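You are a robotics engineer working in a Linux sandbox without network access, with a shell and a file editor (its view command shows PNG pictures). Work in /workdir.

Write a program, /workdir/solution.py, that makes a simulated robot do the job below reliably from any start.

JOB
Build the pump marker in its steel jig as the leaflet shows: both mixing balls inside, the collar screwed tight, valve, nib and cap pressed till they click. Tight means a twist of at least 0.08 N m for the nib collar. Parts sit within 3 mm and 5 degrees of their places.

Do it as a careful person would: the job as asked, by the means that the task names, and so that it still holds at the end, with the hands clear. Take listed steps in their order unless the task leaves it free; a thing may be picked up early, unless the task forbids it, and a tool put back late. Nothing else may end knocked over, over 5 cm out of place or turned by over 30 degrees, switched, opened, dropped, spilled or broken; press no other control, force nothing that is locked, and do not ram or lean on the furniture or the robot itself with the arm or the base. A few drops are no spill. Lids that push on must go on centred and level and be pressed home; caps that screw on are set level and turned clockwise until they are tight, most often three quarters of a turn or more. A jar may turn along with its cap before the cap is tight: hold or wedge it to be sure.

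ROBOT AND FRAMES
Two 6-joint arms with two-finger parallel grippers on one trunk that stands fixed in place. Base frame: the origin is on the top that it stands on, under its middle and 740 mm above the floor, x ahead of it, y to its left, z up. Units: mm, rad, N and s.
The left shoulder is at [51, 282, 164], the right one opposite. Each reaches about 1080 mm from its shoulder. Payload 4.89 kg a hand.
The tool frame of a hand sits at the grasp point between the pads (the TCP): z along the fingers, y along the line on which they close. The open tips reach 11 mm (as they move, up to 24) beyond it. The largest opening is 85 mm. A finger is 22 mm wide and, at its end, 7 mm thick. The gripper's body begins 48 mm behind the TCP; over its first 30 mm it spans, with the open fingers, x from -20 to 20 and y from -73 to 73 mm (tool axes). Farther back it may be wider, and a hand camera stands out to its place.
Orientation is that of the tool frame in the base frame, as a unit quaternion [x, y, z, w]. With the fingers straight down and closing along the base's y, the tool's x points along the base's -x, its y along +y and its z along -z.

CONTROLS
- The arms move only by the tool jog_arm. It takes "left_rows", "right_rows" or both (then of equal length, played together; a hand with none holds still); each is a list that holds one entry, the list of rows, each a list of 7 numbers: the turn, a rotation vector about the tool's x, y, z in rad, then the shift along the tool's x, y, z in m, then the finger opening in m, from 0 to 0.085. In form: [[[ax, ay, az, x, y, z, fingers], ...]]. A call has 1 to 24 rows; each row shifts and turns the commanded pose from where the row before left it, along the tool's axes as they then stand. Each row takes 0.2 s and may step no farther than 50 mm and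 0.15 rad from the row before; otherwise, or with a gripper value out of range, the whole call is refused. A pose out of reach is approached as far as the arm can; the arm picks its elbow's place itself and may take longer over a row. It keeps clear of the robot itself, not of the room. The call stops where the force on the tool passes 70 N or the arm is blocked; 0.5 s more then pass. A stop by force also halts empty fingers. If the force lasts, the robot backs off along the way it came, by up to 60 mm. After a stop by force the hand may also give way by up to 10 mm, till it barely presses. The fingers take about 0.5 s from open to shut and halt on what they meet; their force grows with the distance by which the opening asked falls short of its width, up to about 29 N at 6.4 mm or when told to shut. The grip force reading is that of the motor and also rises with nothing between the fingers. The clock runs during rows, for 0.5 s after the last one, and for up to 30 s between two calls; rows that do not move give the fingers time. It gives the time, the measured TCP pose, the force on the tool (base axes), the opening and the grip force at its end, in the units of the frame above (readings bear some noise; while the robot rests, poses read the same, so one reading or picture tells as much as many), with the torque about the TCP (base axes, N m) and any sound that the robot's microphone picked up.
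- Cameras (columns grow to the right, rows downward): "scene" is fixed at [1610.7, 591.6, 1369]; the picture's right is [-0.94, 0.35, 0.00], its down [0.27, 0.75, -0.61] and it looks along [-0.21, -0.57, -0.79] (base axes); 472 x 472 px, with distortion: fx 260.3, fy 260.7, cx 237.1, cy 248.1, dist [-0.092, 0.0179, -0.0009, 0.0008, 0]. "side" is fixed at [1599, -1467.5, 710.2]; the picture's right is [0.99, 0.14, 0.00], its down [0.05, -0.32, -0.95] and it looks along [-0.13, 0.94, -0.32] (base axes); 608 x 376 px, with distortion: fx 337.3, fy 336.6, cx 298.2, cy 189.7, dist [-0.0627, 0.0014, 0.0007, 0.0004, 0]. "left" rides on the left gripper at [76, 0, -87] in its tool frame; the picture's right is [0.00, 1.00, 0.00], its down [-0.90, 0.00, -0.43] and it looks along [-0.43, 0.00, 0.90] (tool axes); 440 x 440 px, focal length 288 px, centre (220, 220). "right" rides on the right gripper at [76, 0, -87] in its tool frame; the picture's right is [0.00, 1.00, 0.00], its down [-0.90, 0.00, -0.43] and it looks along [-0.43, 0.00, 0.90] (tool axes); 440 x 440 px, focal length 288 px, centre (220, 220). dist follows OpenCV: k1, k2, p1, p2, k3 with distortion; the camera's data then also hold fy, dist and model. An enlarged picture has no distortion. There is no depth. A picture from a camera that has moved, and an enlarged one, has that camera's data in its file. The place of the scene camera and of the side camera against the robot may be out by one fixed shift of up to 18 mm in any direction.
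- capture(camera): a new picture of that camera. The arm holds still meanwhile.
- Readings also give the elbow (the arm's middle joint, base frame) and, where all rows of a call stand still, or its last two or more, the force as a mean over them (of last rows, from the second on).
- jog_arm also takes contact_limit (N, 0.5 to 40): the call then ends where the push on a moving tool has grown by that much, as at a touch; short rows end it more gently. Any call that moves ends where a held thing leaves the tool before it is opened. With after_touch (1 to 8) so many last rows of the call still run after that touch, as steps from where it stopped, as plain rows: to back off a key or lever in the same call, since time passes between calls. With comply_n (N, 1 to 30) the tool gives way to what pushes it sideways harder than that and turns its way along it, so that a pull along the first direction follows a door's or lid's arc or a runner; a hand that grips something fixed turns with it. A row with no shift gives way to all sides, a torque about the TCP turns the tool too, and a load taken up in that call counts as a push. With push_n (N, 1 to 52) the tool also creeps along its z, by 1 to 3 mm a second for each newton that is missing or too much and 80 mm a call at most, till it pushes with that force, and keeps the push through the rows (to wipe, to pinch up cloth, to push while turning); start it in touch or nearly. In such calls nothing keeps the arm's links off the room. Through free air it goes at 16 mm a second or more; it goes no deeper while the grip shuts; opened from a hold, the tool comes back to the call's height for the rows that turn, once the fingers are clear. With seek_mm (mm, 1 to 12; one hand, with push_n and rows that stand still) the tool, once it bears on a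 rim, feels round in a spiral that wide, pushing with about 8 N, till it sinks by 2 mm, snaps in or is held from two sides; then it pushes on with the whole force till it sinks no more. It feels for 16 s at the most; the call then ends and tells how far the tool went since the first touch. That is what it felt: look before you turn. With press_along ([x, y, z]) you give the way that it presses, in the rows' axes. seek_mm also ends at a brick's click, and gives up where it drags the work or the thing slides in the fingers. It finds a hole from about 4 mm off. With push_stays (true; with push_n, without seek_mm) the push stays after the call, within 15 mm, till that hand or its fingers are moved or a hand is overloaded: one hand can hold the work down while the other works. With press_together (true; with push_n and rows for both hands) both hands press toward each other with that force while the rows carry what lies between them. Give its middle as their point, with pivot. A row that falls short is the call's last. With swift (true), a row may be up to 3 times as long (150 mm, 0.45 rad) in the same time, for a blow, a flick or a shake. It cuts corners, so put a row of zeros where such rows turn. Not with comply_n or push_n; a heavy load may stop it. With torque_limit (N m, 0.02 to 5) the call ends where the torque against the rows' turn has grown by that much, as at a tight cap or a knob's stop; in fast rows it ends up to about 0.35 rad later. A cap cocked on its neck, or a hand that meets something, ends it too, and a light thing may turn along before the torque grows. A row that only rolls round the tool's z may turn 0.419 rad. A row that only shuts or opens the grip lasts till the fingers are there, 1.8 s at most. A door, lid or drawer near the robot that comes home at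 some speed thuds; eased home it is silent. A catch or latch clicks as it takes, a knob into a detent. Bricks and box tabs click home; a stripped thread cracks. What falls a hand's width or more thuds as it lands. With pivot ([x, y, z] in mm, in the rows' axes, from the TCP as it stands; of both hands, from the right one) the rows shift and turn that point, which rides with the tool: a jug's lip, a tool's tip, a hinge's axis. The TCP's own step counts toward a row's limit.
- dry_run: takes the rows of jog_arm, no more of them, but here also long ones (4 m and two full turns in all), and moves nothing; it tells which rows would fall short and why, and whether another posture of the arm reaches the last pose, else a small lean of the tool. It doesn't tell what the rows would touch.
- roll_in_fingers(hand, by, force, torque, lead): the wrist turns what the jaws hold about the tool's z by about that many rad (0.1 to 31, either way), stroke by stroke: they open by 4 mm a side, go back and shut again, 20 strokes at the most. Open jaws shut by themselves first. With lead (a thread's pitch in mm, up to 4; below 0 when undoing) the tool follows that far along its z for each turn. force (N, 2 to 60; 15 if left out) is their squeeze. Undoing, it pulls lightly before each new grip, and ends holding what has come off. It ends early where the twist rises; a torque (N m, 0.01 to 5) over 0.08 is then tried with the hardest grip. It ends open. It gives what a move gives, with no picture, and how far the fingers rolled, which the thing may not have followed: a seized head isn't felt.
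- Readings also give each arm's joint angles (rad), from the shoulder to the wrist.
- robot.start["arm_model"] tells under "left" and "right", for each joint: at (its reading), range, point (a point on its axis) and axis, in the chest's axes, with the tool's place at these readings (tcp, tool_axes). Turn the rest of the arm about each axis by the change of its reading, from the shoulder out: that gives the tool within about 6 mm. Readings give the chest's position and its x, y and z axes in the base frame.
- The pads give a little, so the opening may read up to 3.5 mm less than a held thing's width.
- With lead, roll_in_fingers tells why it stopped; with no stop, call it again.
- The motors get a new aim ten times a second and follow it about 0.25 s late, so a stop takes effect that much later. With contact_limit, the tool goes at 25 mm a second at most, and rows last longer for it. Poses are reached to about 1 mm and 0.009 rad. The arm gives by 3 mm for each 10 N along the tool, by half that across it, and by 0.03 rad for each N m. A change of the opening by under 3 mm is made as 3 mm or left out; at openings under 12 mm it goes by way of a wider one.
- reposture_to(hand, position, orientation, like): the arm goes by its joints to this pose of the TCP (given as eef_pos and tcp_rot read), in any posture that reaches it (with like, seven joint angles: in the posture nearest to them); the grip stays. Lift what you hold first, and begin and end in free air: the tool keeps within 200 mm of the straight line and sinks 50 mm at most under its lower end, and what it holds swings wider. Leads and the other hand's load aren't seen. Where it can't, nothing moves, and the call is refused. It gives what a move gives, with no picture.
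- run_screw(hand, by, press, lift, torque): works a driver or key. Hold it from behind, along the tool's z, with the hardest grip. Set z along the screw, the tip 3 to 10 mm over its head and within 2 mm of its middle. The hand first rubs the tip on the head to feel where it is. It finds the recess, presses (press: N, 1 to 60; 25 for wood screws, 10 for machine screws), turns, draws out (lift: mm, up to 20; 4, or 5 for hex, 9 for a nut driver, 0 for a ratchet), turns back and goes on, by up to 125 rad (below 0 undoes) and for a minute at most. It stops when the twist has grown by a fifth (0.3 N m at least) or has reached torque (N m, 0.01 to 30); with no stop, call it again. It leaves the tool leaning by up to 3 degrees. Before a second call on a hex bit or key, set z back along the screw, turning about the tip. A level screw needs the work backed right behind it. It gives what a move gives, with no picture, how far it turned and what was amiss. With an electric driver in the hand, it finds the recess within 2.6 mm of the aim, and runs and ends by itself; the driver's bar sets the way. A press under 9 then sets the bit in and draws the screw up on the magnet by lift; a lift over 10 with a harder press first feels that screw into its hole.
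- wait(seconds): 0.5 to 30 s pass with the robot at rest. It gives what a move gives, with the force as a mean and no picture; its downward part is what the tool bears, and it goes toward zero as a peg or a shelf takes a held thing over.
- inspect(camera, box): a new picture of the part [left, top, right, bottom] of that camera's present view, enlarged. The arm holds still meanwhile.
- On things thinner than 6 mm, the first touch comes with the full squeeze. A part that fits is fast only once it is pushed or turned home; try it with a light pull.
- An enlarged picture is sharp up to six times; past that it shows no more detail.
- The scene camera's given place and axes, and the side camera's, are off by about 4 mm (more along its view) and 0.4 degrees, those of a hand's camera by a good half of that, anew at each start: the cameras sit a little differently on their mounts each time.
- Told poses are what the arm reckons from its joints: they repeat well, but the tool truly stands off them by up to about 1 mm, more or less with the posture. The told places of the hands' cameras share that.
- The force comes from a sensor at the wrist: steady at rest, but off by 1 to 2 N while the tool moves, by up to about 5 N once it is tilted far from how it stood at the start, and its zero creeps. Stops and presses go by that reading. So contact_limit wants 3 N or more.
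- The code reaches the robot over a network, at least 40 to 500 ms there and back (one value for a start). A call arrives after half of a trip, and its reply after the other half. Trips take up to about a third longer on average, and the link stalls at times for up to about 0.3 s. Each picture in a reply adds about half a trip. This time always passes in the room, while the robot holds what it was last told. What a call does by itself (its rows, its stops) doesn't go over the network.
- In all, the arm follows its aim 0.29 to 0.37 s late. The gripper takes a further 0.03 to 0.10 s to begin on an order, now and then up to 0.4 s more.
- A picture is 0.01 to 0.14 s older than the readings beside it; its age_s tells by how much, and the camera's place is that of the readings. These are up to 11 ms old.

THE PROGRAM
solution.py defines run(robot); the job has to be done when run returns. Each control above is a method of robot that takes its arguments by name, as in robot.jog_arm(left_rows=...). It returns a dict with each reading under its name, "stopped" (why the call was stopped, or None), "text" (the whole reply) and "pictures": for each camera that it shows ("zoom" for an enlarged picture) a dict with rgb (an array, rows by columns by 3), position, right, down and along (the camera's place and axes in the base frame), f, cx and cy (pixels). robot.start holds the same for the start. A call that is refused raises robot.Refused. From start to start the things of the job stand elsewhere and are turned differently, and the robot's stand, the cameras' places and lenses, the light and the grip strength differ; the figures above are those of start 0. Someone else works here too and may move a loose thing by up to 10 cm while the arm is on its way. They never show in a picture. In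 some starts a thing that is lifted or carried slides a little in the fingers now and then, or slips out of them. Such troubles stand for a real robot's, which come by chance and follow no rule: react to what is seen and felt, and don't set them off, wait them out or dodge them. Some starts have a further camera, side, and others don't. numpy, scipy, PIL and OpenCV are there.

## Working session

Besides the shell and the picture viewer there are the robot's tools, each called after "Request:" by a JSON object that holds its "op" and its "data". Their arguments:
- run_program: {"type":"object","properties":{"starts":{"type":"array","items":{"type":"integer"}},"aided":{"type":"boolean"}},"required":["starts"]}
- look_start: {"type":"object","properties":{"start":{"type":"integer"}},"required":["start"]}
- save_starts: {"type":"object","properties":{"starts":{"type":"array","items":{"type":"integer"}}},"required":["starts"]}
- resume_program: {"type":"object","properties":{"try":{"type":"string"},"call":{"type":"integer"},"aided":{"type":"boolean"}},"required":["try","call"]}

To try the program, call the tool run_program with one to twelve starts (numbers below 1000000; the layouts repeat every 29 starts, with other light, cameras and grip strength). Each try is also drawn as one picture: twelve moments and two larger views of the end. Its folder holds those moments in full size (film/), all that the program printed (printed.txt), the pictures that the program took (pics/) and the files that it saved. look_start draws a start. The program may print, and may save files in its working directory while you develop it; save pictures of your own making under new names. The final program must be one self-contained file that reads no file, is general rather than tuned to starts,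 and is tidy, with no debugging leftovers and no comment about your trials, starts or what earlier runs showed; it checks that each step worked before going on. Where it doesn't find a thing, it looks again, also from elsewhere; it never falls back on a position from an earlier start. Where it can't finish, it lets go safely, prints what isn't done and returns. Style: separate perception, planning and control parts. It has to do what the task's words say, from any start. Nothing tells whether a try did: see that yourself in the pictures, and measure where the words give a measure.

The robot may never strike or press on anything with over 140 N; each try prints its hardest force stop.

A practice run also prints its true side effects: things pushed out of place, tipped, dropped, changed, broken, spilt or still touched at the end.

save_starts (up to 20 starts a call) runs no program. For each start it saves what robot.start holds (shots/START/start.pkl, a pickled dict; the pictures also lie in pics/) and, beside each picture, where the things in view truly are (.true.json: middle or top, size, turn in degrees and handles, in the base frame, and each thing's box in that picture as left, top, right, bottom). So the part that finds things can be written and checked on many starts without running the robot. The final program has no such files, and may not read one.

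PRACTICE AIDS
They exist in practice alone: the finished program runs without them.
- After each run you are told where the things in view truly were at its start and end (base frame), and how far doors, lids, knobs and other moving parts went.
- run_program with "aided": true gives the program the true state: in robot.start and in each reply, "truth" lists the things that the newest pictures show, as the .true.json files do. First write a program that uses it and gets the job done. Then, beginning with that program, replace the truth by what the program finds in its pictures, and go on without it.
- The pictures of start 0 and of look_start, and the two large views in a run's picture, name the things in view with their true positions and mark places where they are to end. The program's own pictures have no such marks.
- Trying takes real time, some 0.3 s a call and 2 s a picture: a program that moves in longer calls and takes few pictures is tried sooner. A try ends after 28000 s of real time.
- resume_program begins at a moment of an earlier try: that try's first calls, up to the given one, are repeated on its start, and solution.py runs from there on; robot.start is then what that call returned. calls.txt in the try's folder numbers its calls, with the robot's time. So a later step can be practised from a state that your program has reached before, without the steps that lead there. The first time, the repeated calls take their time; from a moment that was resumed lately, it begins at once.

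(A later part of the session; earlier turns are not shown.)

```bash
cd /workdir && cat src/22_search.py; cat lg.sh; ls runs | tail -5; ls runs/034_start1 | head -50
```

```text
def ramp(values, none, full):
    return np.clip((values - none) / (full - none), 0, 1).astype(np.float32)


def tones(rgb):
    """Each pixel's warmth (red over blue), greenness and lightness, as logarithms that a colour cast only shifts."""
    red, green, blue = np.moveaxis(np.log(cv2.GaussianBlur(rgb.astype(np.float32), (0, 0), 0.6) + 8), -1, 0)
    return red - blue, green - (red + blue) / 2, blue


def bench_tone(views):
    """The bench's warmth and greenness: the commonest in these pictures, leaning to the greener."""
    warm, green, _ = (np.ravel(tone) for tone in tones(np.vstack([view.reduced(4).rgb for view in views])))
    counts, warms, greens = np.histogram2d(warm, green, (np.arange(-0.6, 0.45, 0.02), np.arange(-0.1, 0.3, 0.005)))
    counts = ndimage.gaussian_filter(counts, 2) * np.exp(15 * greens[:-1])
    i, j = np.unravel_index(counts.argmax(), counts.shape)
    return warms[i] + 0.01, greens[j] + 0.0025


def glints(view, cell):
    """How much lighter each pixel is than all that lies round it at a ball's radius; `cell` is a pixel's size."""
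    light = cv2.GaussianBlur(np.log(view.rgb[..., 2].astype(np.float32) + 8), (0, 0), 1.0 / cell)
    size = int(BALL.radius / cell)
    ring = np.abs(np.hypot(*np.mgrid[-size:size + 1, -size:size + 1]) - 0.85 * BALL.radius / cell) < 0.55
    return light - cv2.dilate(light, ring.astype(np.uint8))


class Paints:
    """How much each cell of a picture looks like each paint, from 0 to 1."""

    CELL = 1.5
    MARGIN = 90

    def __init__(self, view, bench):
        self.sharp = view
        self.view = view.reduced(self.CELL * view.f / view.eye[2])
        warm, green, light = tones(self.view.rgb)
        warm, green = warm - bench[0], green - bench[1]
        plain = (np.abs(warm) < 0.12) & (np.abs(green) < 0.03)
        if plain.mean() > 0.1:
            warm, green = warm - np.median(warm[plain]), green - np.median(green[plain])
        pink, blue = ramp(green, -0.3, -0.55), ramp(warm, -0.28, -0.5)
        wood = ramp(warm, 0.27, 0.42) * ramp(green, -0.16, -0.08)
        grey = ramp(green, -0.02, -0.055) * (1 - np.maximum.reduce([pink, blue, wood]))
        top = (1 - np.maximum.reduce([pink, blue, wood, grey])) * ramp(green, 0.12, 0.06)
        ground = top + wood
        light = light - cv2.GaussianBlur(light * ground, (0, 0), 14) / (cv2.GaussianBlur(ground, (0, 0), 14) + 1e-6)
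        dark = np.maximum(grey, ramp(light, -0.6, -1.0))
        self.maps = {"pink": pink, "blue": blue, "wood": wood, "ground": ground, "steel": grey,
                     "black": dark * ramp(light, 0.1, -0.3), "white": grey * ramp(light, -0.3, 0.3)}
        self.maps["glint"] = glints(self.view, self.CELL)
        self.in_sight = ~self.view.behind_hands(self.view.on_level(self.cells(), 0).reshape(-1, 3)).reshape(top.shape)
        wide = cv2.morphologyEx(((top > 0.6) & self.in_sight).astype(np.uint8), cv2.MORPH_OPEN, np.ones((9, 9)))
        self.on_bench = self.hull(np.argwhere(wide)[:, ::-1]) & self.in_sight

    def cells(self):
        return np.stack(np.meshgrid(*map(np.arange, self.view.size)), axis=-1)

    def hull(self, pixels):
        mask = np.zeros(self.view.size[::-1], np.uint8)
        if len(pixels):
            cv2.fillConvexPoly(mask, cv2.convexHull(np.round(np.clip(pixels, -4000, 4000)).astype(np.int32)), 1)
        return mask > 0

    def explain(self, thing):
        """Takes a known thing out of the picture, so that nothing else is found in its place."""
        if thing.shape is LEAFLET:
            self.on_bench &= ~self.hull(self.view.project(carry(thing.pose, LEAFLET.corners)))
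        elif isinstance(thing.shape, Shape):
            mask = np.any([self.hull(band) for band, _ in band_outlines(self.view, thing)], axis=0)
            mask = ndimage.binary_dilation(mask)
            for paint, values in self.maps.items():
                values[mask] = paint == "ground"

    def spots(self, shape, count):
        """The likeliest cells to belong to this shape: (likelihood, pixel)."""
        values = np.max([self.maps[paint] for *_, paint in shape.bands], axis=0) * self.on_bench
        size = 0.5 * shape.radius / self.CELL
        blob = cv2.GaussianBlur(values, (0, 0), size) - 0.5 * cv2.GaussianBlur(values, (0, 0), 2.5 * size)
        peaks = (blob == ndimage.maximum_filter(blob, 1 + int(2 * shape.reach / self.CELL))) & (blob > 0.1)
        return sorted(((blob[row, column], np.array([column, row], float)) for row, column in np.argwhere(peaks)),
                      key=lambda spot: -spot[0])[:count]

    def match(self, thing, slack):
        """How well the thing's paints, with ground round them, fit within `slack` mm: (score, shift in cells)."""
        bands = band_outlines(self.view, thing)
        every = np.concatenate([band for band, _ in bands])
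        corner = np.floor(every.min(axis=0)).astype(int) - 5
        labels = np.zeros((np.ceil(every.max(axis=0)).astype(int) + 6 - corner)[::-1], np.uint8)
        names = sorted({paint for _, paint in bands})
        for band, paint in bands:
            cv2.fillConvexPoly(labels, cv2.convexHull(np.round(8 * (band - corner)).astype(np.int32)),
                               1 + names.index(paint), cv2.LINE_8, 3)
        inside = labels > 0
        around = cv2.dilate(labels, np.ones((7, 7))) > cv2.dilate(labels, np.ones((3, 3)))
        layers = [(name, 0.7 * (labels == 1 + i) / inside.sum()) for i, name in enumerate(names)]
        reach = int(slack / self.CELL)
        size = np.array(labels.shape[::-1]) + 2 * reach
        cut = np.array([[1, 0, reach - corner[0]], [0, 1, reach - corner[1]]], float)
        scores = sum(cv2.matchTemplate(cv2.warpAffine(self.maps[name], cut, tuple(map(int, size)), flags=cv2.INTER_NEAREST),
                                       weights.astype(np.float32), cv2.TM_CCORR)
                     for name, weights in layers + [("ground", 0.3 * around / around.sum())])
        _, best, _, place = cv2.minMaxLoc(scores)
        return best, np.array(place) - reach


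def band_outlines(view, thing):
    """The pixels that span each band of a thing, with its paint, from the farthest band to the nearest."""
    bands = [(view.project(carry(thing.pose, points)), paint) for points, paint in thing.shape.band_corners]
    return bands if thing.axis @ (view.eye - thing.position) > 0 else bands[::-1]


def ground_level(board, points):
    """The height of the bench or the board under these points."""
    if board is None:
        return np.zeros(len(points))
    return BOARD_TOP * (np.abs(carry(inverse(board.pose), points)[:, :2]) < BOARD.corners[2, :2]).all(axis=1)


def resting(shape, rotation, view, pixel, board):
    """A thing that is turned this way, lies on the ground and has its middle at this pixel."""
    skin = shape.coarse_skin @ rotation.T
    position = view.on_level(pixel, shape.radius)
    for _ in range(2):
        position = view.on_level(pixel, (ground_level(board, skin + position) - skin[:, 2]).max())
    return Thing(shape, frame(rotation, position))


def grounded(thing, board):
    """The thing's pose, set right on the ground if it is nearly there."""
    skin = carry(thing.pose, thing.shape.skin(1.5)[0])
    lift = (ground_level(board, skin) - skin[:, 2]).max()
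    return raised(thing.pose, lift) if abs(lift) < 2.5 else thing.pose


def rest_rotations(shape, tilt):
    """The ways to turn a shape that rests at this tilt."""
    count = 24 if math.sin(tilt) > 0.1 else 4 if shape.six_sided else 1
    return [tipped(tilt, towards) for towards in np.arange(count) * math.pi / 12]


def refit(thing, views, others=(), slack=3.0, samples=50):
    """The thing with its edges fitted to the views that show it; its score is the share of edges borne out."""
    views = [view for view in views if view.shows(thing.position)]
    if not views:
        return None
    sights = [Sight(view, thing.shape, others) for view in views]
    lean = 0.002 if abs(thing.axis[2]) > 0.99 else 0.07 * slack
    spread = np.array([slack, slack, slack if len(views) > 1 else 1.0, lean, lean, 0.1 if thing.shape.six_sided else 1e-3])
    finest = min(np.linalg.norm(view.eye - thing.position) / view.f for view in views)
    widths = [width for width in (4, 2.8, 2, 1.4, 1, 0.7, 0.5, 0.35, 0.25) if 0.8 * finest < width <= slack]

    def moved(x):
        return shift(*x[:3]) @ thing.pose @ frame(turn(x[3:]))

    x, shares = fit_edges(sights, lambda x: [inverse(view.pose) @ moved(x) for view in views], spread,
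                          widths + widths[-1:], samples=samples)
    return Thing(thing.shape, moved(x), float(np.mean(shares)))


def guesses_at(shape, paints, pixel, board):
    """The few ways to rest near this pixel that match the paints best, the best one first."""
    kept = []
    for tilt in shape.rests + shape.leans:
        guesses = []
        for rotation in rest_rotations(shape, tilt):
            score, offset = paints.match(resting(shape, rotation, paints.view, pixel, board), shape.reach)
            guesses.append(replace(resting(shape, rotation, paints.view, pixel + offset, board), score=score))
        guesses.sort(key=lambda guess: -guess.score)
        kept += guesses[:1] + [guess for guess in guesses if angle_between(guess.axis, guesses[0].axis) > 1.5][:1]
    kept.sort(key=lambda guess: -guess.score)
    return [guess for guess in kept if guess.score > kept[0].score - 0.2]


def search(shape, pictures, board, others):
    """The things of this shape that the pictures seem to show, the likeliest first."""
    spots = sorted(((likelihood, paints, pixel) for paints in pictures for likelihood, pixel in paints.spots(shape, 4)),
                   key=lambda spot: -spot[0])[:8]
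    views, found = [paints.sharp for paints in pictures], []
    for guesses, paints in sorted(((guesses_at(shape, paints, pixel, board), paints) for _, paints, pixel in spots),
                                  key=lambda item: -item[0][0].score):
        if guesses[0].score < 0.4 or any(apart(guesses[0].pose, thing.pose)[0] < 1.6 * shape.radius for thing in found):
            continue
        fits = [fit for guess in guesses for fit in [refit(guess, views, others)] if fit is not None]
        for fit in fits:
            fit.score *= paints.match(fit, 2)[0]
        if fits:
            found.append(max(fits, key=lambda fit: fit.score))
    return sorted(found, key=lambda thing: -thing.score)


def search_balls(pictures, board):
    """The glints on the bench that may be balls, the brightest first."""
    spots, found = [], []
    for paints in pictures:
        values = paints.maps["glint"] * paints.on_bench
        for row, column in np.argwhere((values == ndimage.maximum_filter(values, 7)) & (values > 0.12)):
            if paints.view.inside(np.array([column, row]), 4):
                spots.append(resting(BALL, np.eye(3), paints.view, (column, row), board))
                spots[-1].score = float(values[row, column])
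    for spot in sorted(spots, key=lambda spot: -spot.score):
        if all(np.linalg.norm((spot.position - ball.position)[:2]) > 9 for ball in found):
            found.append(spot)
    return found


def variants(thing):
    """The other ways in which a roughly known thing may lie: turned end for end, tipped, or at another height."""
    if thing.shape is BALL:
        return [shift(*thing.position[:2], level + BALL.radius) for level in (0, BOARD_TOP)]
    if thing.shape is JIG:
        return [thing.pose]
    level = unit(np.cross(UP, thing.axis))
    leans = (0, -0.35, 0.35) if abs(thing.axis[2]) < 0.99 else (0,)
    poses = [frame(turn(level * lean) @ thing.pose[:3, :3], thing.position) for lean in leans]
    if thing.shape is not BARREL:
        poses += [pose @ frame(turn([math.pi, 0, 0])) for pose in poses]
    return poses


def closer_fit(thing, views, others):
    """The best of a thing's variants in these close views, and by how much it beats those turned end for end."""
    slack = 2.0 if thing.shape is BALL else 3.0
    fits = [fit for pose in variants(thing) for fit in [refit(Thing(thing.shape, pose), views, others, slack, 40)] if fit]
    if not fits:
        return replace(thing, score=0.0), 0.0
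    best = max(fits, key=lambda fit: fit.score)
    rivals = sorted((fit for fit in fits if fit.axis @ best.axis < 0), key=lambda fit: -fit.score)[:1]
    fits = sorted((refit(fit, views, others, 0.8, 120) or fit for fit in [best] + rivals), key=lambda fit: -fit.score)
    return fits[0], fits[0].score - (fits[1].score if rivals else 0)


class Plan:
    """The bench's top, pieced together from several pictures."""

    CELL = 3.0
    LOW, HIGH = np.array([50.0, -450.0]), np.array([850.0, 600.0])

    def __init__(self, pictures):
        self.pictures = pictures

    def layer(self, paint, z):
        """+1 where any picture shows this paint, -1 where they show another, 0 where none shows the bench."""
        x, y = np.meshgrid(*(np.arange(low, high, self.CELL) for low, high in zip(self.LOW, self.HIGH)))
        best = np.full(x.shape, -2.0, np.float32)
        for paints in self.pictures:
            pixels = paints.view.project(np.stack([x, y, np.full_like(x, z)], axis=-1)).astype(np.float32)
            values = 2 * paints.maps[paint] * (paints.on_bench if paint == "wood" else 1) - 1
            values = np.where(paints.in_sight, values, -2).astype(np.float32)
            best = np.maximum(best, cv2.remap(values, pixels[..., 0], pixels[..., 1], cv2.INTER_NEAREST, borderValue=-2))
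        return np.where(best < -1.5, 0, best).astype(np.float32)

    def find(self, layer, boxes, yaws):
        """The level pose at which boxes (low, high, weight) gather most from the layer, and that share."""
        half = int(max(np.linalg.norm(np.abs([low, high]).max(axis=0)) for low, high, _ in boxes) / self.CELL) + 1
        offsets = np.stack(np.meshgrid(*[np.arange(-half, half + 1) * self.CELL] * 2), axis=-1)
        best = (-np.inf, None)
        for yaw in yaws:
            local = offsets @ turn(UP * yaw)[:2, :2]
            weights = sum(weight * (box_distance(local, low, high) < 0) for low, high, weight in boxes)
            scores = cv2.filter2D(layer, -1, (weights / np.abs(weights).sum()).astype(np.float32), borderType=cv2.BORDER_CONSTANT)
            _, score, _, place = cv2.minMaxLoc(scores)
            best = max(best, (score, shift(*(self.LOW + self.CELL * np.array(place))) @ spin(yaw)), key=lambda b: b[0])
        return best

    def outline(self, shape, score, pose):
        sights = [Sight(paints.sharp, shape) for paints in self.pictures]

        def moved(x):
            return pose @ shift(x[0], x[1]) @ spin(x[2])

        fits = [fit_edges(sights, lambda x: [inverse(sight.view.pose) @ moved(x) for sight in sights], [4, 10, 0.02],
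                          [2.5, 1.5, 1, 0.7], start=[0, aside, 0], samples=150) for aside in (-8, 0, 8)]
        return Thing(shape, moved(max(fits, key=lambda fit: sum(fit[1]))[0]), score)

    def board(self):
        """The board and the two rings that stand on it."""
        corner = BOARD.corners[2, :2]
        boxes = [(-corner, corner, 2), (-corner - 15, corner + 15, -1)]
        board = self.outline(BOARD, *self.find(self.layer("wood", BOARD_TOP), boxes, np.radians(np.arange(-90, 90, 3))))
        ends = [[Thing(RING, board.pose @ spin(angle) @ shift(*place)) for place in RING_PLACES] for angle in (0, math.pi)]
        return [board] + max(ends, key=lambda rings: sum(
            max([paints.match(ring, 5)[0] for paints in self.pictures if paints.view.shows(ring.position)], default=0)
            for ring in rings))

    def leaflet(self):
        half = LEAFLET.corners[1, 1]
        boxes = [((-25, -half), (0, half), -2), ((-25, -half - 30), (25, half + 30), 1)]
        return self.outline(LEAFLET, *self.find(self.layer("ground", 0), boxes, np.radians(np.arange(-45, 45, 1.5))))
grep -v "^      k\|    press\|    twist\|      D " $1/log.txt | sed 's/stopped in row \([0-9]*\) (left hand): the force on the tool changed by as much as was asked; the commanded pose now lies on the row.s line, as far along as the tool got/touch/' | cut -c1-${2:-200}
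032_start140
033_start0
034_start0
034_start1
034_start2
calls.txt
film
film.png
k001.pkl
k001_close_barrel.jpg
k002.pkl
k002_track_barrel.jpg
k003.pkl
k003_track_barrel.jpg
k004.pkl
k004_track_barrel.jpg
k005.pkl
k005_measure_barrel.jpg
k006.pkl
k006_measure_barrel.jpg
k007.pkl
k007_measure_barrel.jpg
k008.pkl
k008_measure_barrel.jpg
k009.pkl
k009_measure_barrel.jpg
k010.pkl
k010_measure_barrel.jpg
k011.pkl
k011_measure_barrel.jpg
log.txt
pics
printed.txt
solution.py
```

```bash
cd /workdir && bash lg.sh runs/033_start0 170 | head -150
```

```text
 survey 9 [('board', [454.0, 139.0, 0.0], 0.85), ('leaflet', [294.0, -50.0, 0.0], 0.94), ('jig', [482.0, -121.0, 15.0], 0.0), ('barrel', [492.0, 222.0, 55.0], 0.4), ('cap
 calib 6 [-0.05, 1.2, -2.79] [-0.45, 1.8, -1.39] [482.01, -120.4, 15.0] 0.55
 survey 9 [('board', [454.0, 140.0, 0.0], 0.86), ('leaflet', [294.0, -52.0, 0.0], 0.93), ('jig', [482.0, -120.0, 15.0], 0.0), ('barrel', [492.0, 223.0, 58.0], 0.38), ('ca
STEP barrel in the jig 45.0 52
 close barrel 3 [492.09, 222.87, 57.54] -> [492.57, 222.63, 57.46] [0.0, -0.0, 1.0] 0.6 0.6
  take barrel [492.59, 222.5, 93.63] [-0.0, 0.0, -1.0] [-0.99, 0.12, 0.0] 28.3 46.3
   track [0.22, -0.24, 0.0] 0.58 0.6
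   track [-0.25, -0.15, 0.0] 0.55 0.6
   track [0.08, -0.17, 0.0] 0.56 0.6
  watch [-4.24, 1.15, 3.48] 0.09 0.63
     fit barrel [-0.71, -0.31, 0.37] [0.14, 0.71, 0.02] off [0.13, -0.36, -0.97] [0.04, -0.07, -0.08] [0.6, 0.63, 0.47, 0.53]
   line [-0.28, -0.02] [0.29, -0.26] [([483.0, -121.0, 102.0], 0, 'est', [482.1, -121.0, 101.1])]
     fit barrel [0.5, -0.11, 0.16] [-0.03, -0.0, 0.21] off [0.36, 0.23, 0.25] [0.06, -0.01, -0.15] [0.64, 0.65, 0.51, 0.55]
   line [0.37, 0.19] [-0.14, -0.1] [([483.0, -121.0, 85.0], 0, 'est', [482.8, -120.4, 84.5])]
    ! touch [] [482.2, -120.0, 91.6] [-0.3, -0.1, 0.8] 26.8
   down True [0.34, -0.24, 5.66] [-0.3, -0.1, 0.8] [([483.0, -121.0, 56.0], 0, 'est', [482.8, -120.7, 55.2])]
     fit barrel [0.05, 0.44, -0.06] [0.38, 0.12, -0.15] off [-0.45, 0.15, 0.23] [0.06, 0.18, -0.28] [0.49, 0.56, 0.55, 0.53]
  top barrel [0.19, 0.58, 5.59] [0.22, -0.34] 0.52 [([483.0, -121.0, 56.0], 0, 'est', [482.4, -120.1, 55.1])]
STEP first ball in the barrel 98.7 99
 close ball 3 [405.53, 199.05, 14.0] -> [406.03, 201.14, 13.64] [0.0, -0.0, 1.0] 0.61 0.61
  take ball [406.03, 201.14, 35.0] [-0.0, 0.0, -1.0] [-0.97, 0.26, 0.0] 12.0 30.0
   track [-0.22, 0.41, 0.0] 0.64 0.61
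   track [0.4, -0.63, 0.0] 0.67 0.61
   track [-0.14, 0.23, 0.0] 0.57 0.61
  watch [0.14, -0.18, -0.01] 0.02 0.52
     fit ball [-1.55, 0.33, 2.03] [-0.13, -0.25, -0.05] off [0.21, 0.54, 1.37] [-0.43, -0.32, 0.31] [0.74, 0.72, 0.49, 0.46]
   line [-0.21, -2.1] [0.02, 0.22] [([482.0, -121.0, 133.0], 1, 'est', [482.1, -121.9, 131.2]), ([487.0, 60.0, 14.0], 0, 'est', [482.1, -121.9, 131.2])]
     fit ball [1.17, -0.2, -0.62] [0.1, 0.14, 0.14] off [-0.52, -0.01, 0.6] [-0.16, -0.1, -0.1] [0.76, 0.0, 0.57, 0.51]
     fit ball [1.23, -0.2, -0.71] [0.1, 0.19, 0.14] off [0.09, -0.54, 3.26] [-0.16, -0.1, -0.1] [0.76, 0.0, 0.38, 0.51]
   line [-1.62, 0.57] [0.14, 0.16] [([481.0, -120.0, 121.0], 1, 'est', [480.7, -119.8, 119.3]), ([487.0, 60.0, 14.0], 0, 'est', [480.7, -119.8, 119.3])]
     fit ball [0.6, -0.26, 0.09] [0.12, 0.08, 0.12] off [-0.2, 0.22, 0.84] [-0.25, -0.1, -0.09] [0.77, 0.0, 0.38, 0.52]
     fit ball [0.61, -0.26, 0.07] [0.12, 0.1, 0.12] off [0.43, -0.42, 2.74] [-0.25, -0.1, -0.09] [0.77, 0.0, 0.3, 0.52]
   line [-0.98, 0.66] [0.2, 0.2] [([482.0, -120.0, 122.0], 1, 'est', [481.8, -120.1, 120.6]), ([487.0, 60.0, 14.0], 0, 'est', [481.8, -120.1, 120.6])]
     fit ball [0.17, -0.1, 0.79] [0.04, 0.05, 0.05] off [-0.17, 0.57, 1.67] [-0.24, -0.1, -0.07] [0.76, 0.0, 0.36, 0.52]
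     fit ball [0.15, -0.1, 0.82] [0.04, 0.06, 0.05] off [0.4, 0.16, 3.46] [-0.24, -0.1, -0.07] [0.76, 0.0, 0.28, 0.52]
   line [-0.44, 0.08] [0.16, 0.24] [([482.0, -120.0, 125.0], 1, 'est', [482.2, -120.1, 123.2]), ([487.0, 60.0, 14.0], 0, 'est', [482.2, -120.1, 123.2])]
   down False [-0.01, -0.24, 111.51] [-0.7, 0.4, -0.8] [([482.0, -120.0, 119.0], 0, 'est', [482.6, -120.5, 117.5]), ([487.0, 60.0, 14.0], 0, 'est', [482.6, -120.5, 117.5]
    ! None ['heard: thud'] [481.5, -119.5, 139.0] [-0.8, 0.0, -0.7] 30.5
  ball heard: thud
STEP second ball in the barrel 151.3 150
 close ball 3 [486.35, 57.7, 14.0] -> [485.91, 60.47, 13.98] [-0.0, -0.0, 1.0] 0.53 0.53
  take ball [485.91, 60.47, 35.0] [0.0, 0.0, -1.0] [-0.71, -0.71, -0.0] 12.0 30.0
   track [-0.05, 0.32, 0.0] 0.53 0.53
   track [0.21, -0.16, 0.0] 0.7 0.53
   track [0.37, -0.21, 0.0] 0.89 0.53
  watch [-0.01, 0.04, 0.16] 0.02 0.53
     fit ball [-0.91, -0.05, 2.1] [0.02, -0.12, -0.0] off [-0.44, 0.26, -6.91] [-0.48, -0.39, 0.37] [0.73, 0.0, 0.46, 0.47]
     fit ball [-0.96, -0.05, 2.18] [0.02, -0.18, -0.0] off [-0.31, 0.15, -7.5] [-0.48, -0.39, 0.37] [0.73, 0.0, 0.48, 0.47]
   line [1.07, -0.96] [-0.04, 0.13] [([482.0, -120.0, 16.0], 2, 'est', [483.2, -120.9, 139.4]), ([483.0, -120.0, 142.0], 1, 'est', [483.2, -120.9, 139.4])]
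     fit ball [1.18, -0.06, -0.98] [0.04, 0.18, 0.02] off [-0.14, 0.05, 0.07] [-0.27, -0.16, -0.05] [0.77, 0.0, 0.57, 0.5]
     fit ball [1.22, -0.06, -1.06] [0.04, 0.26, 0.02] off [0.52, -0.54, 2.66] [-0.27, -0.16, -0.05] [0.77, 0.0, 0.36, 0.5]
   line [-1.41, 1.74] [0.15, 0.08] [([482.0, -120.0, 16.0], 2, 'est', [481.3, -118.8, 120.2]), ([482.0, -118.0, 121.0], 1, 'est', [481.3, -118.8, 120.2])]
     fit ball [0.21, 0.06, 0.42] [-0.03, 0.03, -0.01] off [-0.3, 0.37, 0.82] [-0.29, -0.16, -0.01] [0.75, 0.0, 0.39, 0.51]
     fit ball [0.2, 0.06, 0.42] [-0.03, 0.04, -0.01] off [-0.33, 0.4, 0.86] [-0.29, -0.16, -0.01] [0.75, 0.0, 0.39, 0.51]
   line [0.44, -0.25] [0.23, 0.09] [([482.0, -120.0, 16.0], 2, 'est', [482.8, -120.4, 120.7]), ([483.0, -120.0, 122.0], 1, 'est', [482.8, -120.4, 120.7])]
   down False [0.44, 0.05, 107.43] [-0.4, 0.7, 0.1] [([482.0, -120.0, 16.0], 2, 'est', [482.8, -120.1, 113.4]), ([482.0, -119.0, 115.0], 1, 'est', [482.8, -120.1, 113.4])
    ! None ['heard: thud'] [482.5, -119.9, 135.9] [-0.2, 0.3, 0.2] 30.5
  ball heard: thud
STEP valve pressed in 205.1 202
 close valve 3 [463.84, 108.46, 19.21] -> [463.44, 108.79, 18.99] [-0.0, 0.01, 1.0] 0.55 0.17
  take valve [463.42, 108.98, 48.05] [0.0, -0.01, -1.0] [-0.97, 0.26, -0.0] 14.9 32.9
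   track [-0.07, 0.12, 0.0] 0.68 0.55
   track [0.12, -0.3, 0.0] 0.61 0.55
   track [0.07, -0.0, 0.0] 0.63 0.55
  watch [-0.05, -0.01, -0.03] 0.03 0.53
     fit valve [0.27, 0.06, -0.09] [-1.77, 0.26, 0.01] off [-0.1, 0.11, -4.69] [-0.29, 0.37, -0.4] [0.59, 0.67, 0.41, 0.42]
   line [0.53, 0.46] [-1.18, -1.52] [([483.0, -121.0, 143.0], 0, 'est', [482.6, -119.8, 143.1])]
     fit valve [0.91, 0.27, -0.67] [-0.92, -0.71, -0.03] off [-0.24, 0.07, 0.96] [-0.2, 0.17, -0.19] [0.59, 0.54, 0.49, 0.49]
   line [-0.01, 0.44] [-0.96, -0.09] [([483.0, -121.0, 122.0], 2, 'est', [481.8, -119.5, 123.1])]
    ! touch [] [483.1, -119.1, 141.4] [-0.7, 0.2, 0.2] 14.8
   down True [0.39, 0.22, 102.68] [-0.7, 0.2, 0.2] [([483.0, -121.0, 113.0], 2, 'est', [482.4, -119.7, 113.9])]
   pushed 102.28 [-0.5, 0.8, -0.3]
     fit valve [-0.02, -0.09, -0.47] [-1.25, 2.37, -0.0] off [-0.45, -0.22, -0.42] [0.56, 1.41, -1.59] [0.7, 0.56, 0.55, 0.47]
  top valve [0.08, -0.23, 101.82] [1.95, 1.83] 0.63 [([483.0, -121.0, 113.0], 3, 'est', [482.0, -120.0, 113.0])]
    ! touch [] [481.9, -119.6, 147.3] [0.2, 0.3, -0.3] 0.0
    ! None ['heard: snap'] [482.5, -119.4, 139.4] [-1.7, -0.3, 9.9] 0.0
  pressed 91.71 92.8 heard: snap 12.8
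STEP collar screwed tight 276.7 279
 close collar 3 [386.79, 111.52, 23.17] -> [386.29, 111.55, 23.07] [0.98, 0.11, -0.17] 0.55 0.38
  take collar [387.2, 111.65, 34.47] [-0.81, -0.09, -0.58] [-0.58, -0.06, 0.81] 31.7 49.7
   track [0.71, 0.06, 0.0] 0.52 0.55
   track [-0.09, -0.06, 0.0] 0.52 0.55
   track [-0.02, 0.05, 0.0] 0.6 0.55
  watch [0.38, 0.17, 0.24] 0.35 0.39
     fit collar [-0.48, 0.09, -0.33] [-0.29, 0.06, 1.14] off [0.53, -0.5, -1.04] [-0.04, 0.58, -0.53] [0.31, 0.53, 0.44, 0.48, 0.35, 0.61]
     fit collar [-0.74, 0.03, 0.09] [-0.29, 0.08, 1.16] off [0.85, -0.8, -1.24] [-0.05, 0.55, -0.5] [0.32, 0.53, 0.44, 0.48, 0.34, 0.61]
   line [-1.09, 0.89] [-0.57, -0.4] [([482.0, -120.0, 161.0], 1, 'est', [481.1, -120.2, 161.2])]
     fit collar [1.24, 0.34, -1.17] [0.02, -0.24, -0.26] off [-0.49, 0.78, 0.2] [-0.54, -0.69, 1.06] [0.32, 0.52, 0.41, 0.47, 0.4, 0.73]
     fit collar [1.25, 0.35, -1.19] [0.02, -0.25, -0.26] off [-0.51, 0.8, 0.21] [-0.54, -0.69, 1.07] [0.32, 0.52, 0.41, 0.48, 0.4, 0.73]
   line [-0.28, 0.92] [0.02, 0.2] [([482.0, -120.0, 144.0], 0, 'est', [481.6, -119.2, 143.9])]
     fit collar [0.63, -0.05, -0.18] [0.01, 0.03, -0.06] off [0.04, -0.02, 0.03] [-0.58, -0.82, 1.17] [0.31, 0.53, 0.44, 0.46, 0.39, 0.78]
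     fit collar [0.72, -0.02, -0.3] [0.01, 0.03, -0.03] off [-0.06, 0.07, 0.08] [-0.58, -0.81, 1.16] [0.32, 0.52, 0.44, 0.46, 0.39, 0.78]
   line [-0.23, 0.99] [-0.01, 0.22] [([482.0, -120.0, 144.0], 0, 'est', [481.6, -119.0, 144.0])]
     fit collar [0.55, -0.15, -0.27] [0.02, 0.05, -0.07] off [-0.31, 0.05, 0.04] [-0.57, -0.89, 1.22] [0.32, 0.54, 0.45, 0.45, 0.42, 0.81]
     fit collar [0.57, -0.14, -0.28] [0.02, 0.05, -0.07] off [-0.32, 0.06, 0.05] [-0.57, -0.88, 1.21] [0.31, 0.54, 0.45, 0.45, 0.42, 0.8]
   line [-0.55, 0.07] [0.01, 0.26] [([482.0, -121.0, 144.0], 0, 'est', [481.0, -119.9, 143.9])]
    ! touch [] [472.9, -112.3, 124.4] [1.1, -0.2, 1.1] 31.2
   down True [-0.52, 0.45, 104.07] [1.1, -0.2, 1.1] [([482.0, -121.0, 127.0], 0, 'est', [481.0, -119.6, 126.6])]
   pushed 101.07 [1.2, -1.0, 0.4]
     fit collar [0.63, -0.88, -1.62] [0.22, 0.25, 0.0] off [0.72, -0.4, -0.82] [-0.21, -0.77, 0.95] [0.57, 0.54, 0.56, 0.4, 0.0, 0.0]
  top collar [0.01, -0.23, 97.09] [0.3, -0.15] 0.55 [([483.0, -121.0, 120.0], 0, 'est', [482.4, -120.7, 119.6])]
   rolled 6.0 False [482.4, -120.7, 141.5] [-1.1, 0.1, -1.6] [-0.01, -0.15, 0.0]
   rolled 6.0 False [482.6, -121.4, 138.8] [-0.6, -0.2, -0.4] [0.06, -0.09, 0.0]
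    ! the twist at the wrist rose to the torque asked for [] [482.5, -121.1, 139.0] [-0.5, 0.6, -1.1] 34.5
   rolled 0.35 True [482.5, -121.1, 139.0] [-0.5, 0.6, -1.1] [-0.08, -0.07, 0.0]
     fit collar [-0.11, -0.54, -0.7] [0.24, 0.32, -0.0] off [-0.05, -0.37, -0.56] [-0.14, -0.5, 1.37] [0.56, 0.55, 0.6, 0.56, 0.0, 0.0]
  top collar [-0.07, -0.13, 91.1] [0.37, -0.14] 0.56 [([483.0, -121.0, 114.0], 0, 'est', [482.3, -121.0, 113.6])]
STEP nib pressed in 433.4 474
 close nib 3 [511.84, 144.94, 17.81] -> [511.22, 146.78, 16.05] [-0.34, 0.94, -0.0] 0.7 0.2
  take nib [507.13, 158.15, 34.94] [0.0, -0.0, -1.0] [-0.34, 0.94, -0.0] 16 34
   track [0.1, -0.32, 0.0] 0.73 0.7
   track [-0.04, 0.01, 0.0] 0.71 0.7
   track [-0.13, -0.05, 0.0] 0.62 0.7
  watch [-0.23, -0.15, -0.84] 0.18 0.49
     fit nib [-1.48, 0.28, 0.26] [-0.07, 1.61, -4.02] off [-0.5, 0.11, 0.16] [-0.46, -0.2, 0.27] [0.35, 0.58, 0.0, 0.3, 0.0, 0.0, 0.0, 0.52]
     fit nib [-1.59, 0.27, 0.51] [-0.08, 1.54, -4.13] off [-0.75, -0.06, 0.12] [-0.46, -0.21, 0.28] [0.38, 0.57, 0.0, 0.3, 0.0, 0.0, 0.0, 0.52]
   line [-1.85, 1.25] [3.54, -2.79] [([482.0, -121.0, 173.0], 1, 'est', [480.6, -120.4, 171.6])]
     fit nib [-0.68, 0.29, 0.88] [-0.07, -0.68, -0.29] off [-0.01, -0.27, -0.09] [-0.07, 0.92, -0.88] [0.34, 0.55, 0.0, 0.17, 0.0, 0.0, 0.0, 0.55]
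     fit nib [-3.24, 0.35, 4.74] [-0.07, 0.4, 0.7] off [-2.55, 1.17, 0.83] [-0.04, 0.95, -0.91] [0.41, 0.46, 0.0, 0.18, 0.0, 0.0, 0.0, 0.54]
   line [-0.31, 0.22] [-0.5, -0.54] [([482.0, -121.0, 158.0], 4, 'est', [481.0, -121.1, 156.3])]
    ! touch [] [497.3, -110.6, 150.2] [1.4, -0.2, 0.7] 13.5
   down True [-0.22, 0.25, 120.82] [1.4, -0.2, 0.7] [([482.0, -121.0, 138.0], 4, 'est', [481.2, -120.9, 136.8])]
     fit nib [-0.25, 1.67, 4.2] [0.93, 1.95, 0.12] off [-0.37, 1.78, 4.15] [0.49, 2.35, -2.25] [0.6, 0.5, 0.53, 0.3, 0.18, 0.0, 0.55, 0.47]
  top nib [-0.88, -0.15, 125.03] [2.08, -0.37] 0.55 [([483.0, -121.0, 138.0], 0, 'est', [480.8, -119.6, 141.0])]
    lag 2.56 0.01 [0.1, 0.4, 3.3]
    lag 2.23 0.01 [-0.3, 0.7, -1.5]
TROUBLE the fingertips did not meet the nib [('jig', [483.0, -121.0, 15.0], 0), ('barrel', [483.0, -121.0, 56.0], 0), ('ball', [484.0, -126.0, 16.0], 69), ('ball', [482.0
  watch [0.25, 11.75, 30.87] 4.34 0.15
 survey 9 [('board', [454.0, 142.0, 0.0], 0.94), ('leaflet', [294.0, -52.0, 0.0], 0.92), ('jig', [481.0, -119.0, 18.0], 0.0), ('barrel', [481.0, -119.0, 58.0], 0.0), ('va
 survey 15 [('board', [454.0, 142.0, 0.0], 0.94), ('leaflet', [293.0, -51.0, 0.0], 0.94), ('jig', [481.0, -119.0, 18.0], 0.0), ('barrel', [481.0, -119.0, 58.0], 0.0), ('v
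 survey 23 [('board', [454.0, 142.0, 0.0], 0.94), ('leaflet', [293.0, -51.0, 0.0], 0.93), ('jig', [481.0, -119.0, 18.0], 0.0), ('barrel', [481.0, -119.0, 58.0], 0.0), ('v
TROUBLE the jig is not to be seen [('jig', [483.0, -121.0, 15.0], 0), ('barrel', [483.0, -121.0, 56.0], 0), ('collar', [483.0, -121.0, 114.0], 0), ('nib', [483.0, -121.0,
  watch [0.66, 11.77, 30.52] 4.86 0.14
 survey 9 [('board', [453.0, 142.0, 0.0], 0.94), ('leaflet', [293.0, -52.0, 0.0], 0.92), ('jig', [481.0, -119.0, 18.0], 0.0), ('barrel', [481.0, -119.0, 58.0], 0.0), ('va
 survey 15 [('board', [454.0, 142.0, 0.0], 0.93), ('leaflet', [293.0, -50.0, 0.0], 0.93), ('jig', [481.0, -119.0, 18.0], 0.0), ('barrel', [481.0, -119.0, 58.0], 0.0), ('v
 survey 23 [('board', [454.0, 142.0, 0.0], 0.93), ('leaflet', [293.0, -51.0, 0.0], 0.93), ('jig', [481.0, -119.0, 18.0], 0.0), ('barrel', [481.0, -119.0, 58.0], 0.0), ('v
TROUBLE the jig is not to be seen [('jig', [483.0, -121.0, 15.0], 0), ('barrel', [483.0, -121.0, 56.0], 0), ('collar', [483.0, -121.0, 114.0], 0), ('nib', [483.0, -121.0,
  watch [0.56, 11.55, 30.17] 4.87 0.13
 survey 9 [('board', [454.0, 142.0, 0.0], 0.94), ('leaflet', [294.0, -52.0, 0.0], 0.92), ('jig', [481.0, -119.0, 18.0], 0.0), ('barrel', [481.0, -119.0, 58.0], 0.0), ('va
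 survey 15 [('board', [454.0, 142.0, 0.0], 0.94), ('leaflet', [294.0, -50.0, 0.0], 0.94), ('jig', [481.0, -119.0, 18.0], 0.0), ('barrel', [481.0, -119.0, 58.0], 0.0), ('v
 survey 23 [('board', [454.0, 142.0, 0.0], 0.94), ('leaflet', [293.0, -51.0, 0.0], 0.93), ('jig', [481.0, -119.0, 18.0], 0.0), ('barrel', [481.0, -119.0, 58.0], 0.0), ('v
TROUBLE the jig is not to be seen [('jig', [483.0, -121.0, 15.0], 0), ('barrel', [483.0, -121.0, 56.0], 0), ('collar', [483.0, -121.0, 114.0], 0), ('nib', [483.0, -121.0,
  watch [0.85, 11.65, 30.44] 5.16 0.13
 survey 9 [('board', [454.0, 142.0, 0.0], 0.94), ('leaflet', [294.0, -51.0, 0.0], 0.92), ('jig', [481.0, -119.0, 18.0], 0.0), ('barrel', [481.0, -119.0, 58.0], 0.0), ('va
 survey 15 [('board', [454.0, 142.0, 0.0], 0.94), ('leaflet', [294.0, -50.0, 0.0], 0.94), ('jig', [481.0, -119.0, 18.0], 0.0), ('barrel', [481.0, -119.0, 58.0], 0.0), ('v
 survey 23 [('board', [454.0, 142.0, 0.0], 0.94), ('leaflet', [293.0, -51.0, 0.0], 0.93), ('jig', [481.0, -119.0, 18.0], 0.0), ('barrel', [481.0, -119.0, 58.0], 0.0), ('v
TROUBLE the jig is not to be seen [('jig', [483.0, -121.0, 15.0], 0), ('barrel', [483.0, -121.0, 56.0], 0), ('collar', [483.0, -121.0, 114.0], 0), ('nib', [483.0, -121.0,
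  watch [0.34, 11.53, 30.16] 4.66 0.13
 survey 9 [('board', [454.0, 142.0, 0.0], 0.94), ('leaflet', [294.0, -52.0, 0.0], 0.91), ('jig', [481.0, -119.0, 18.0], 0.0), ('barrel', [481.0, -119.0, 58.0], 0.0), ('va
 survey 15 [('board', [454.0, 142.0, 0.0], 0.94), ('leaflet', [294.0, -50.0, 0.0], 0.93), ('jig', [481.0, -119.0, 18.0], 0.0), ('barrel', [481.0, -119.0, 58.0], 0.0), ('v
```

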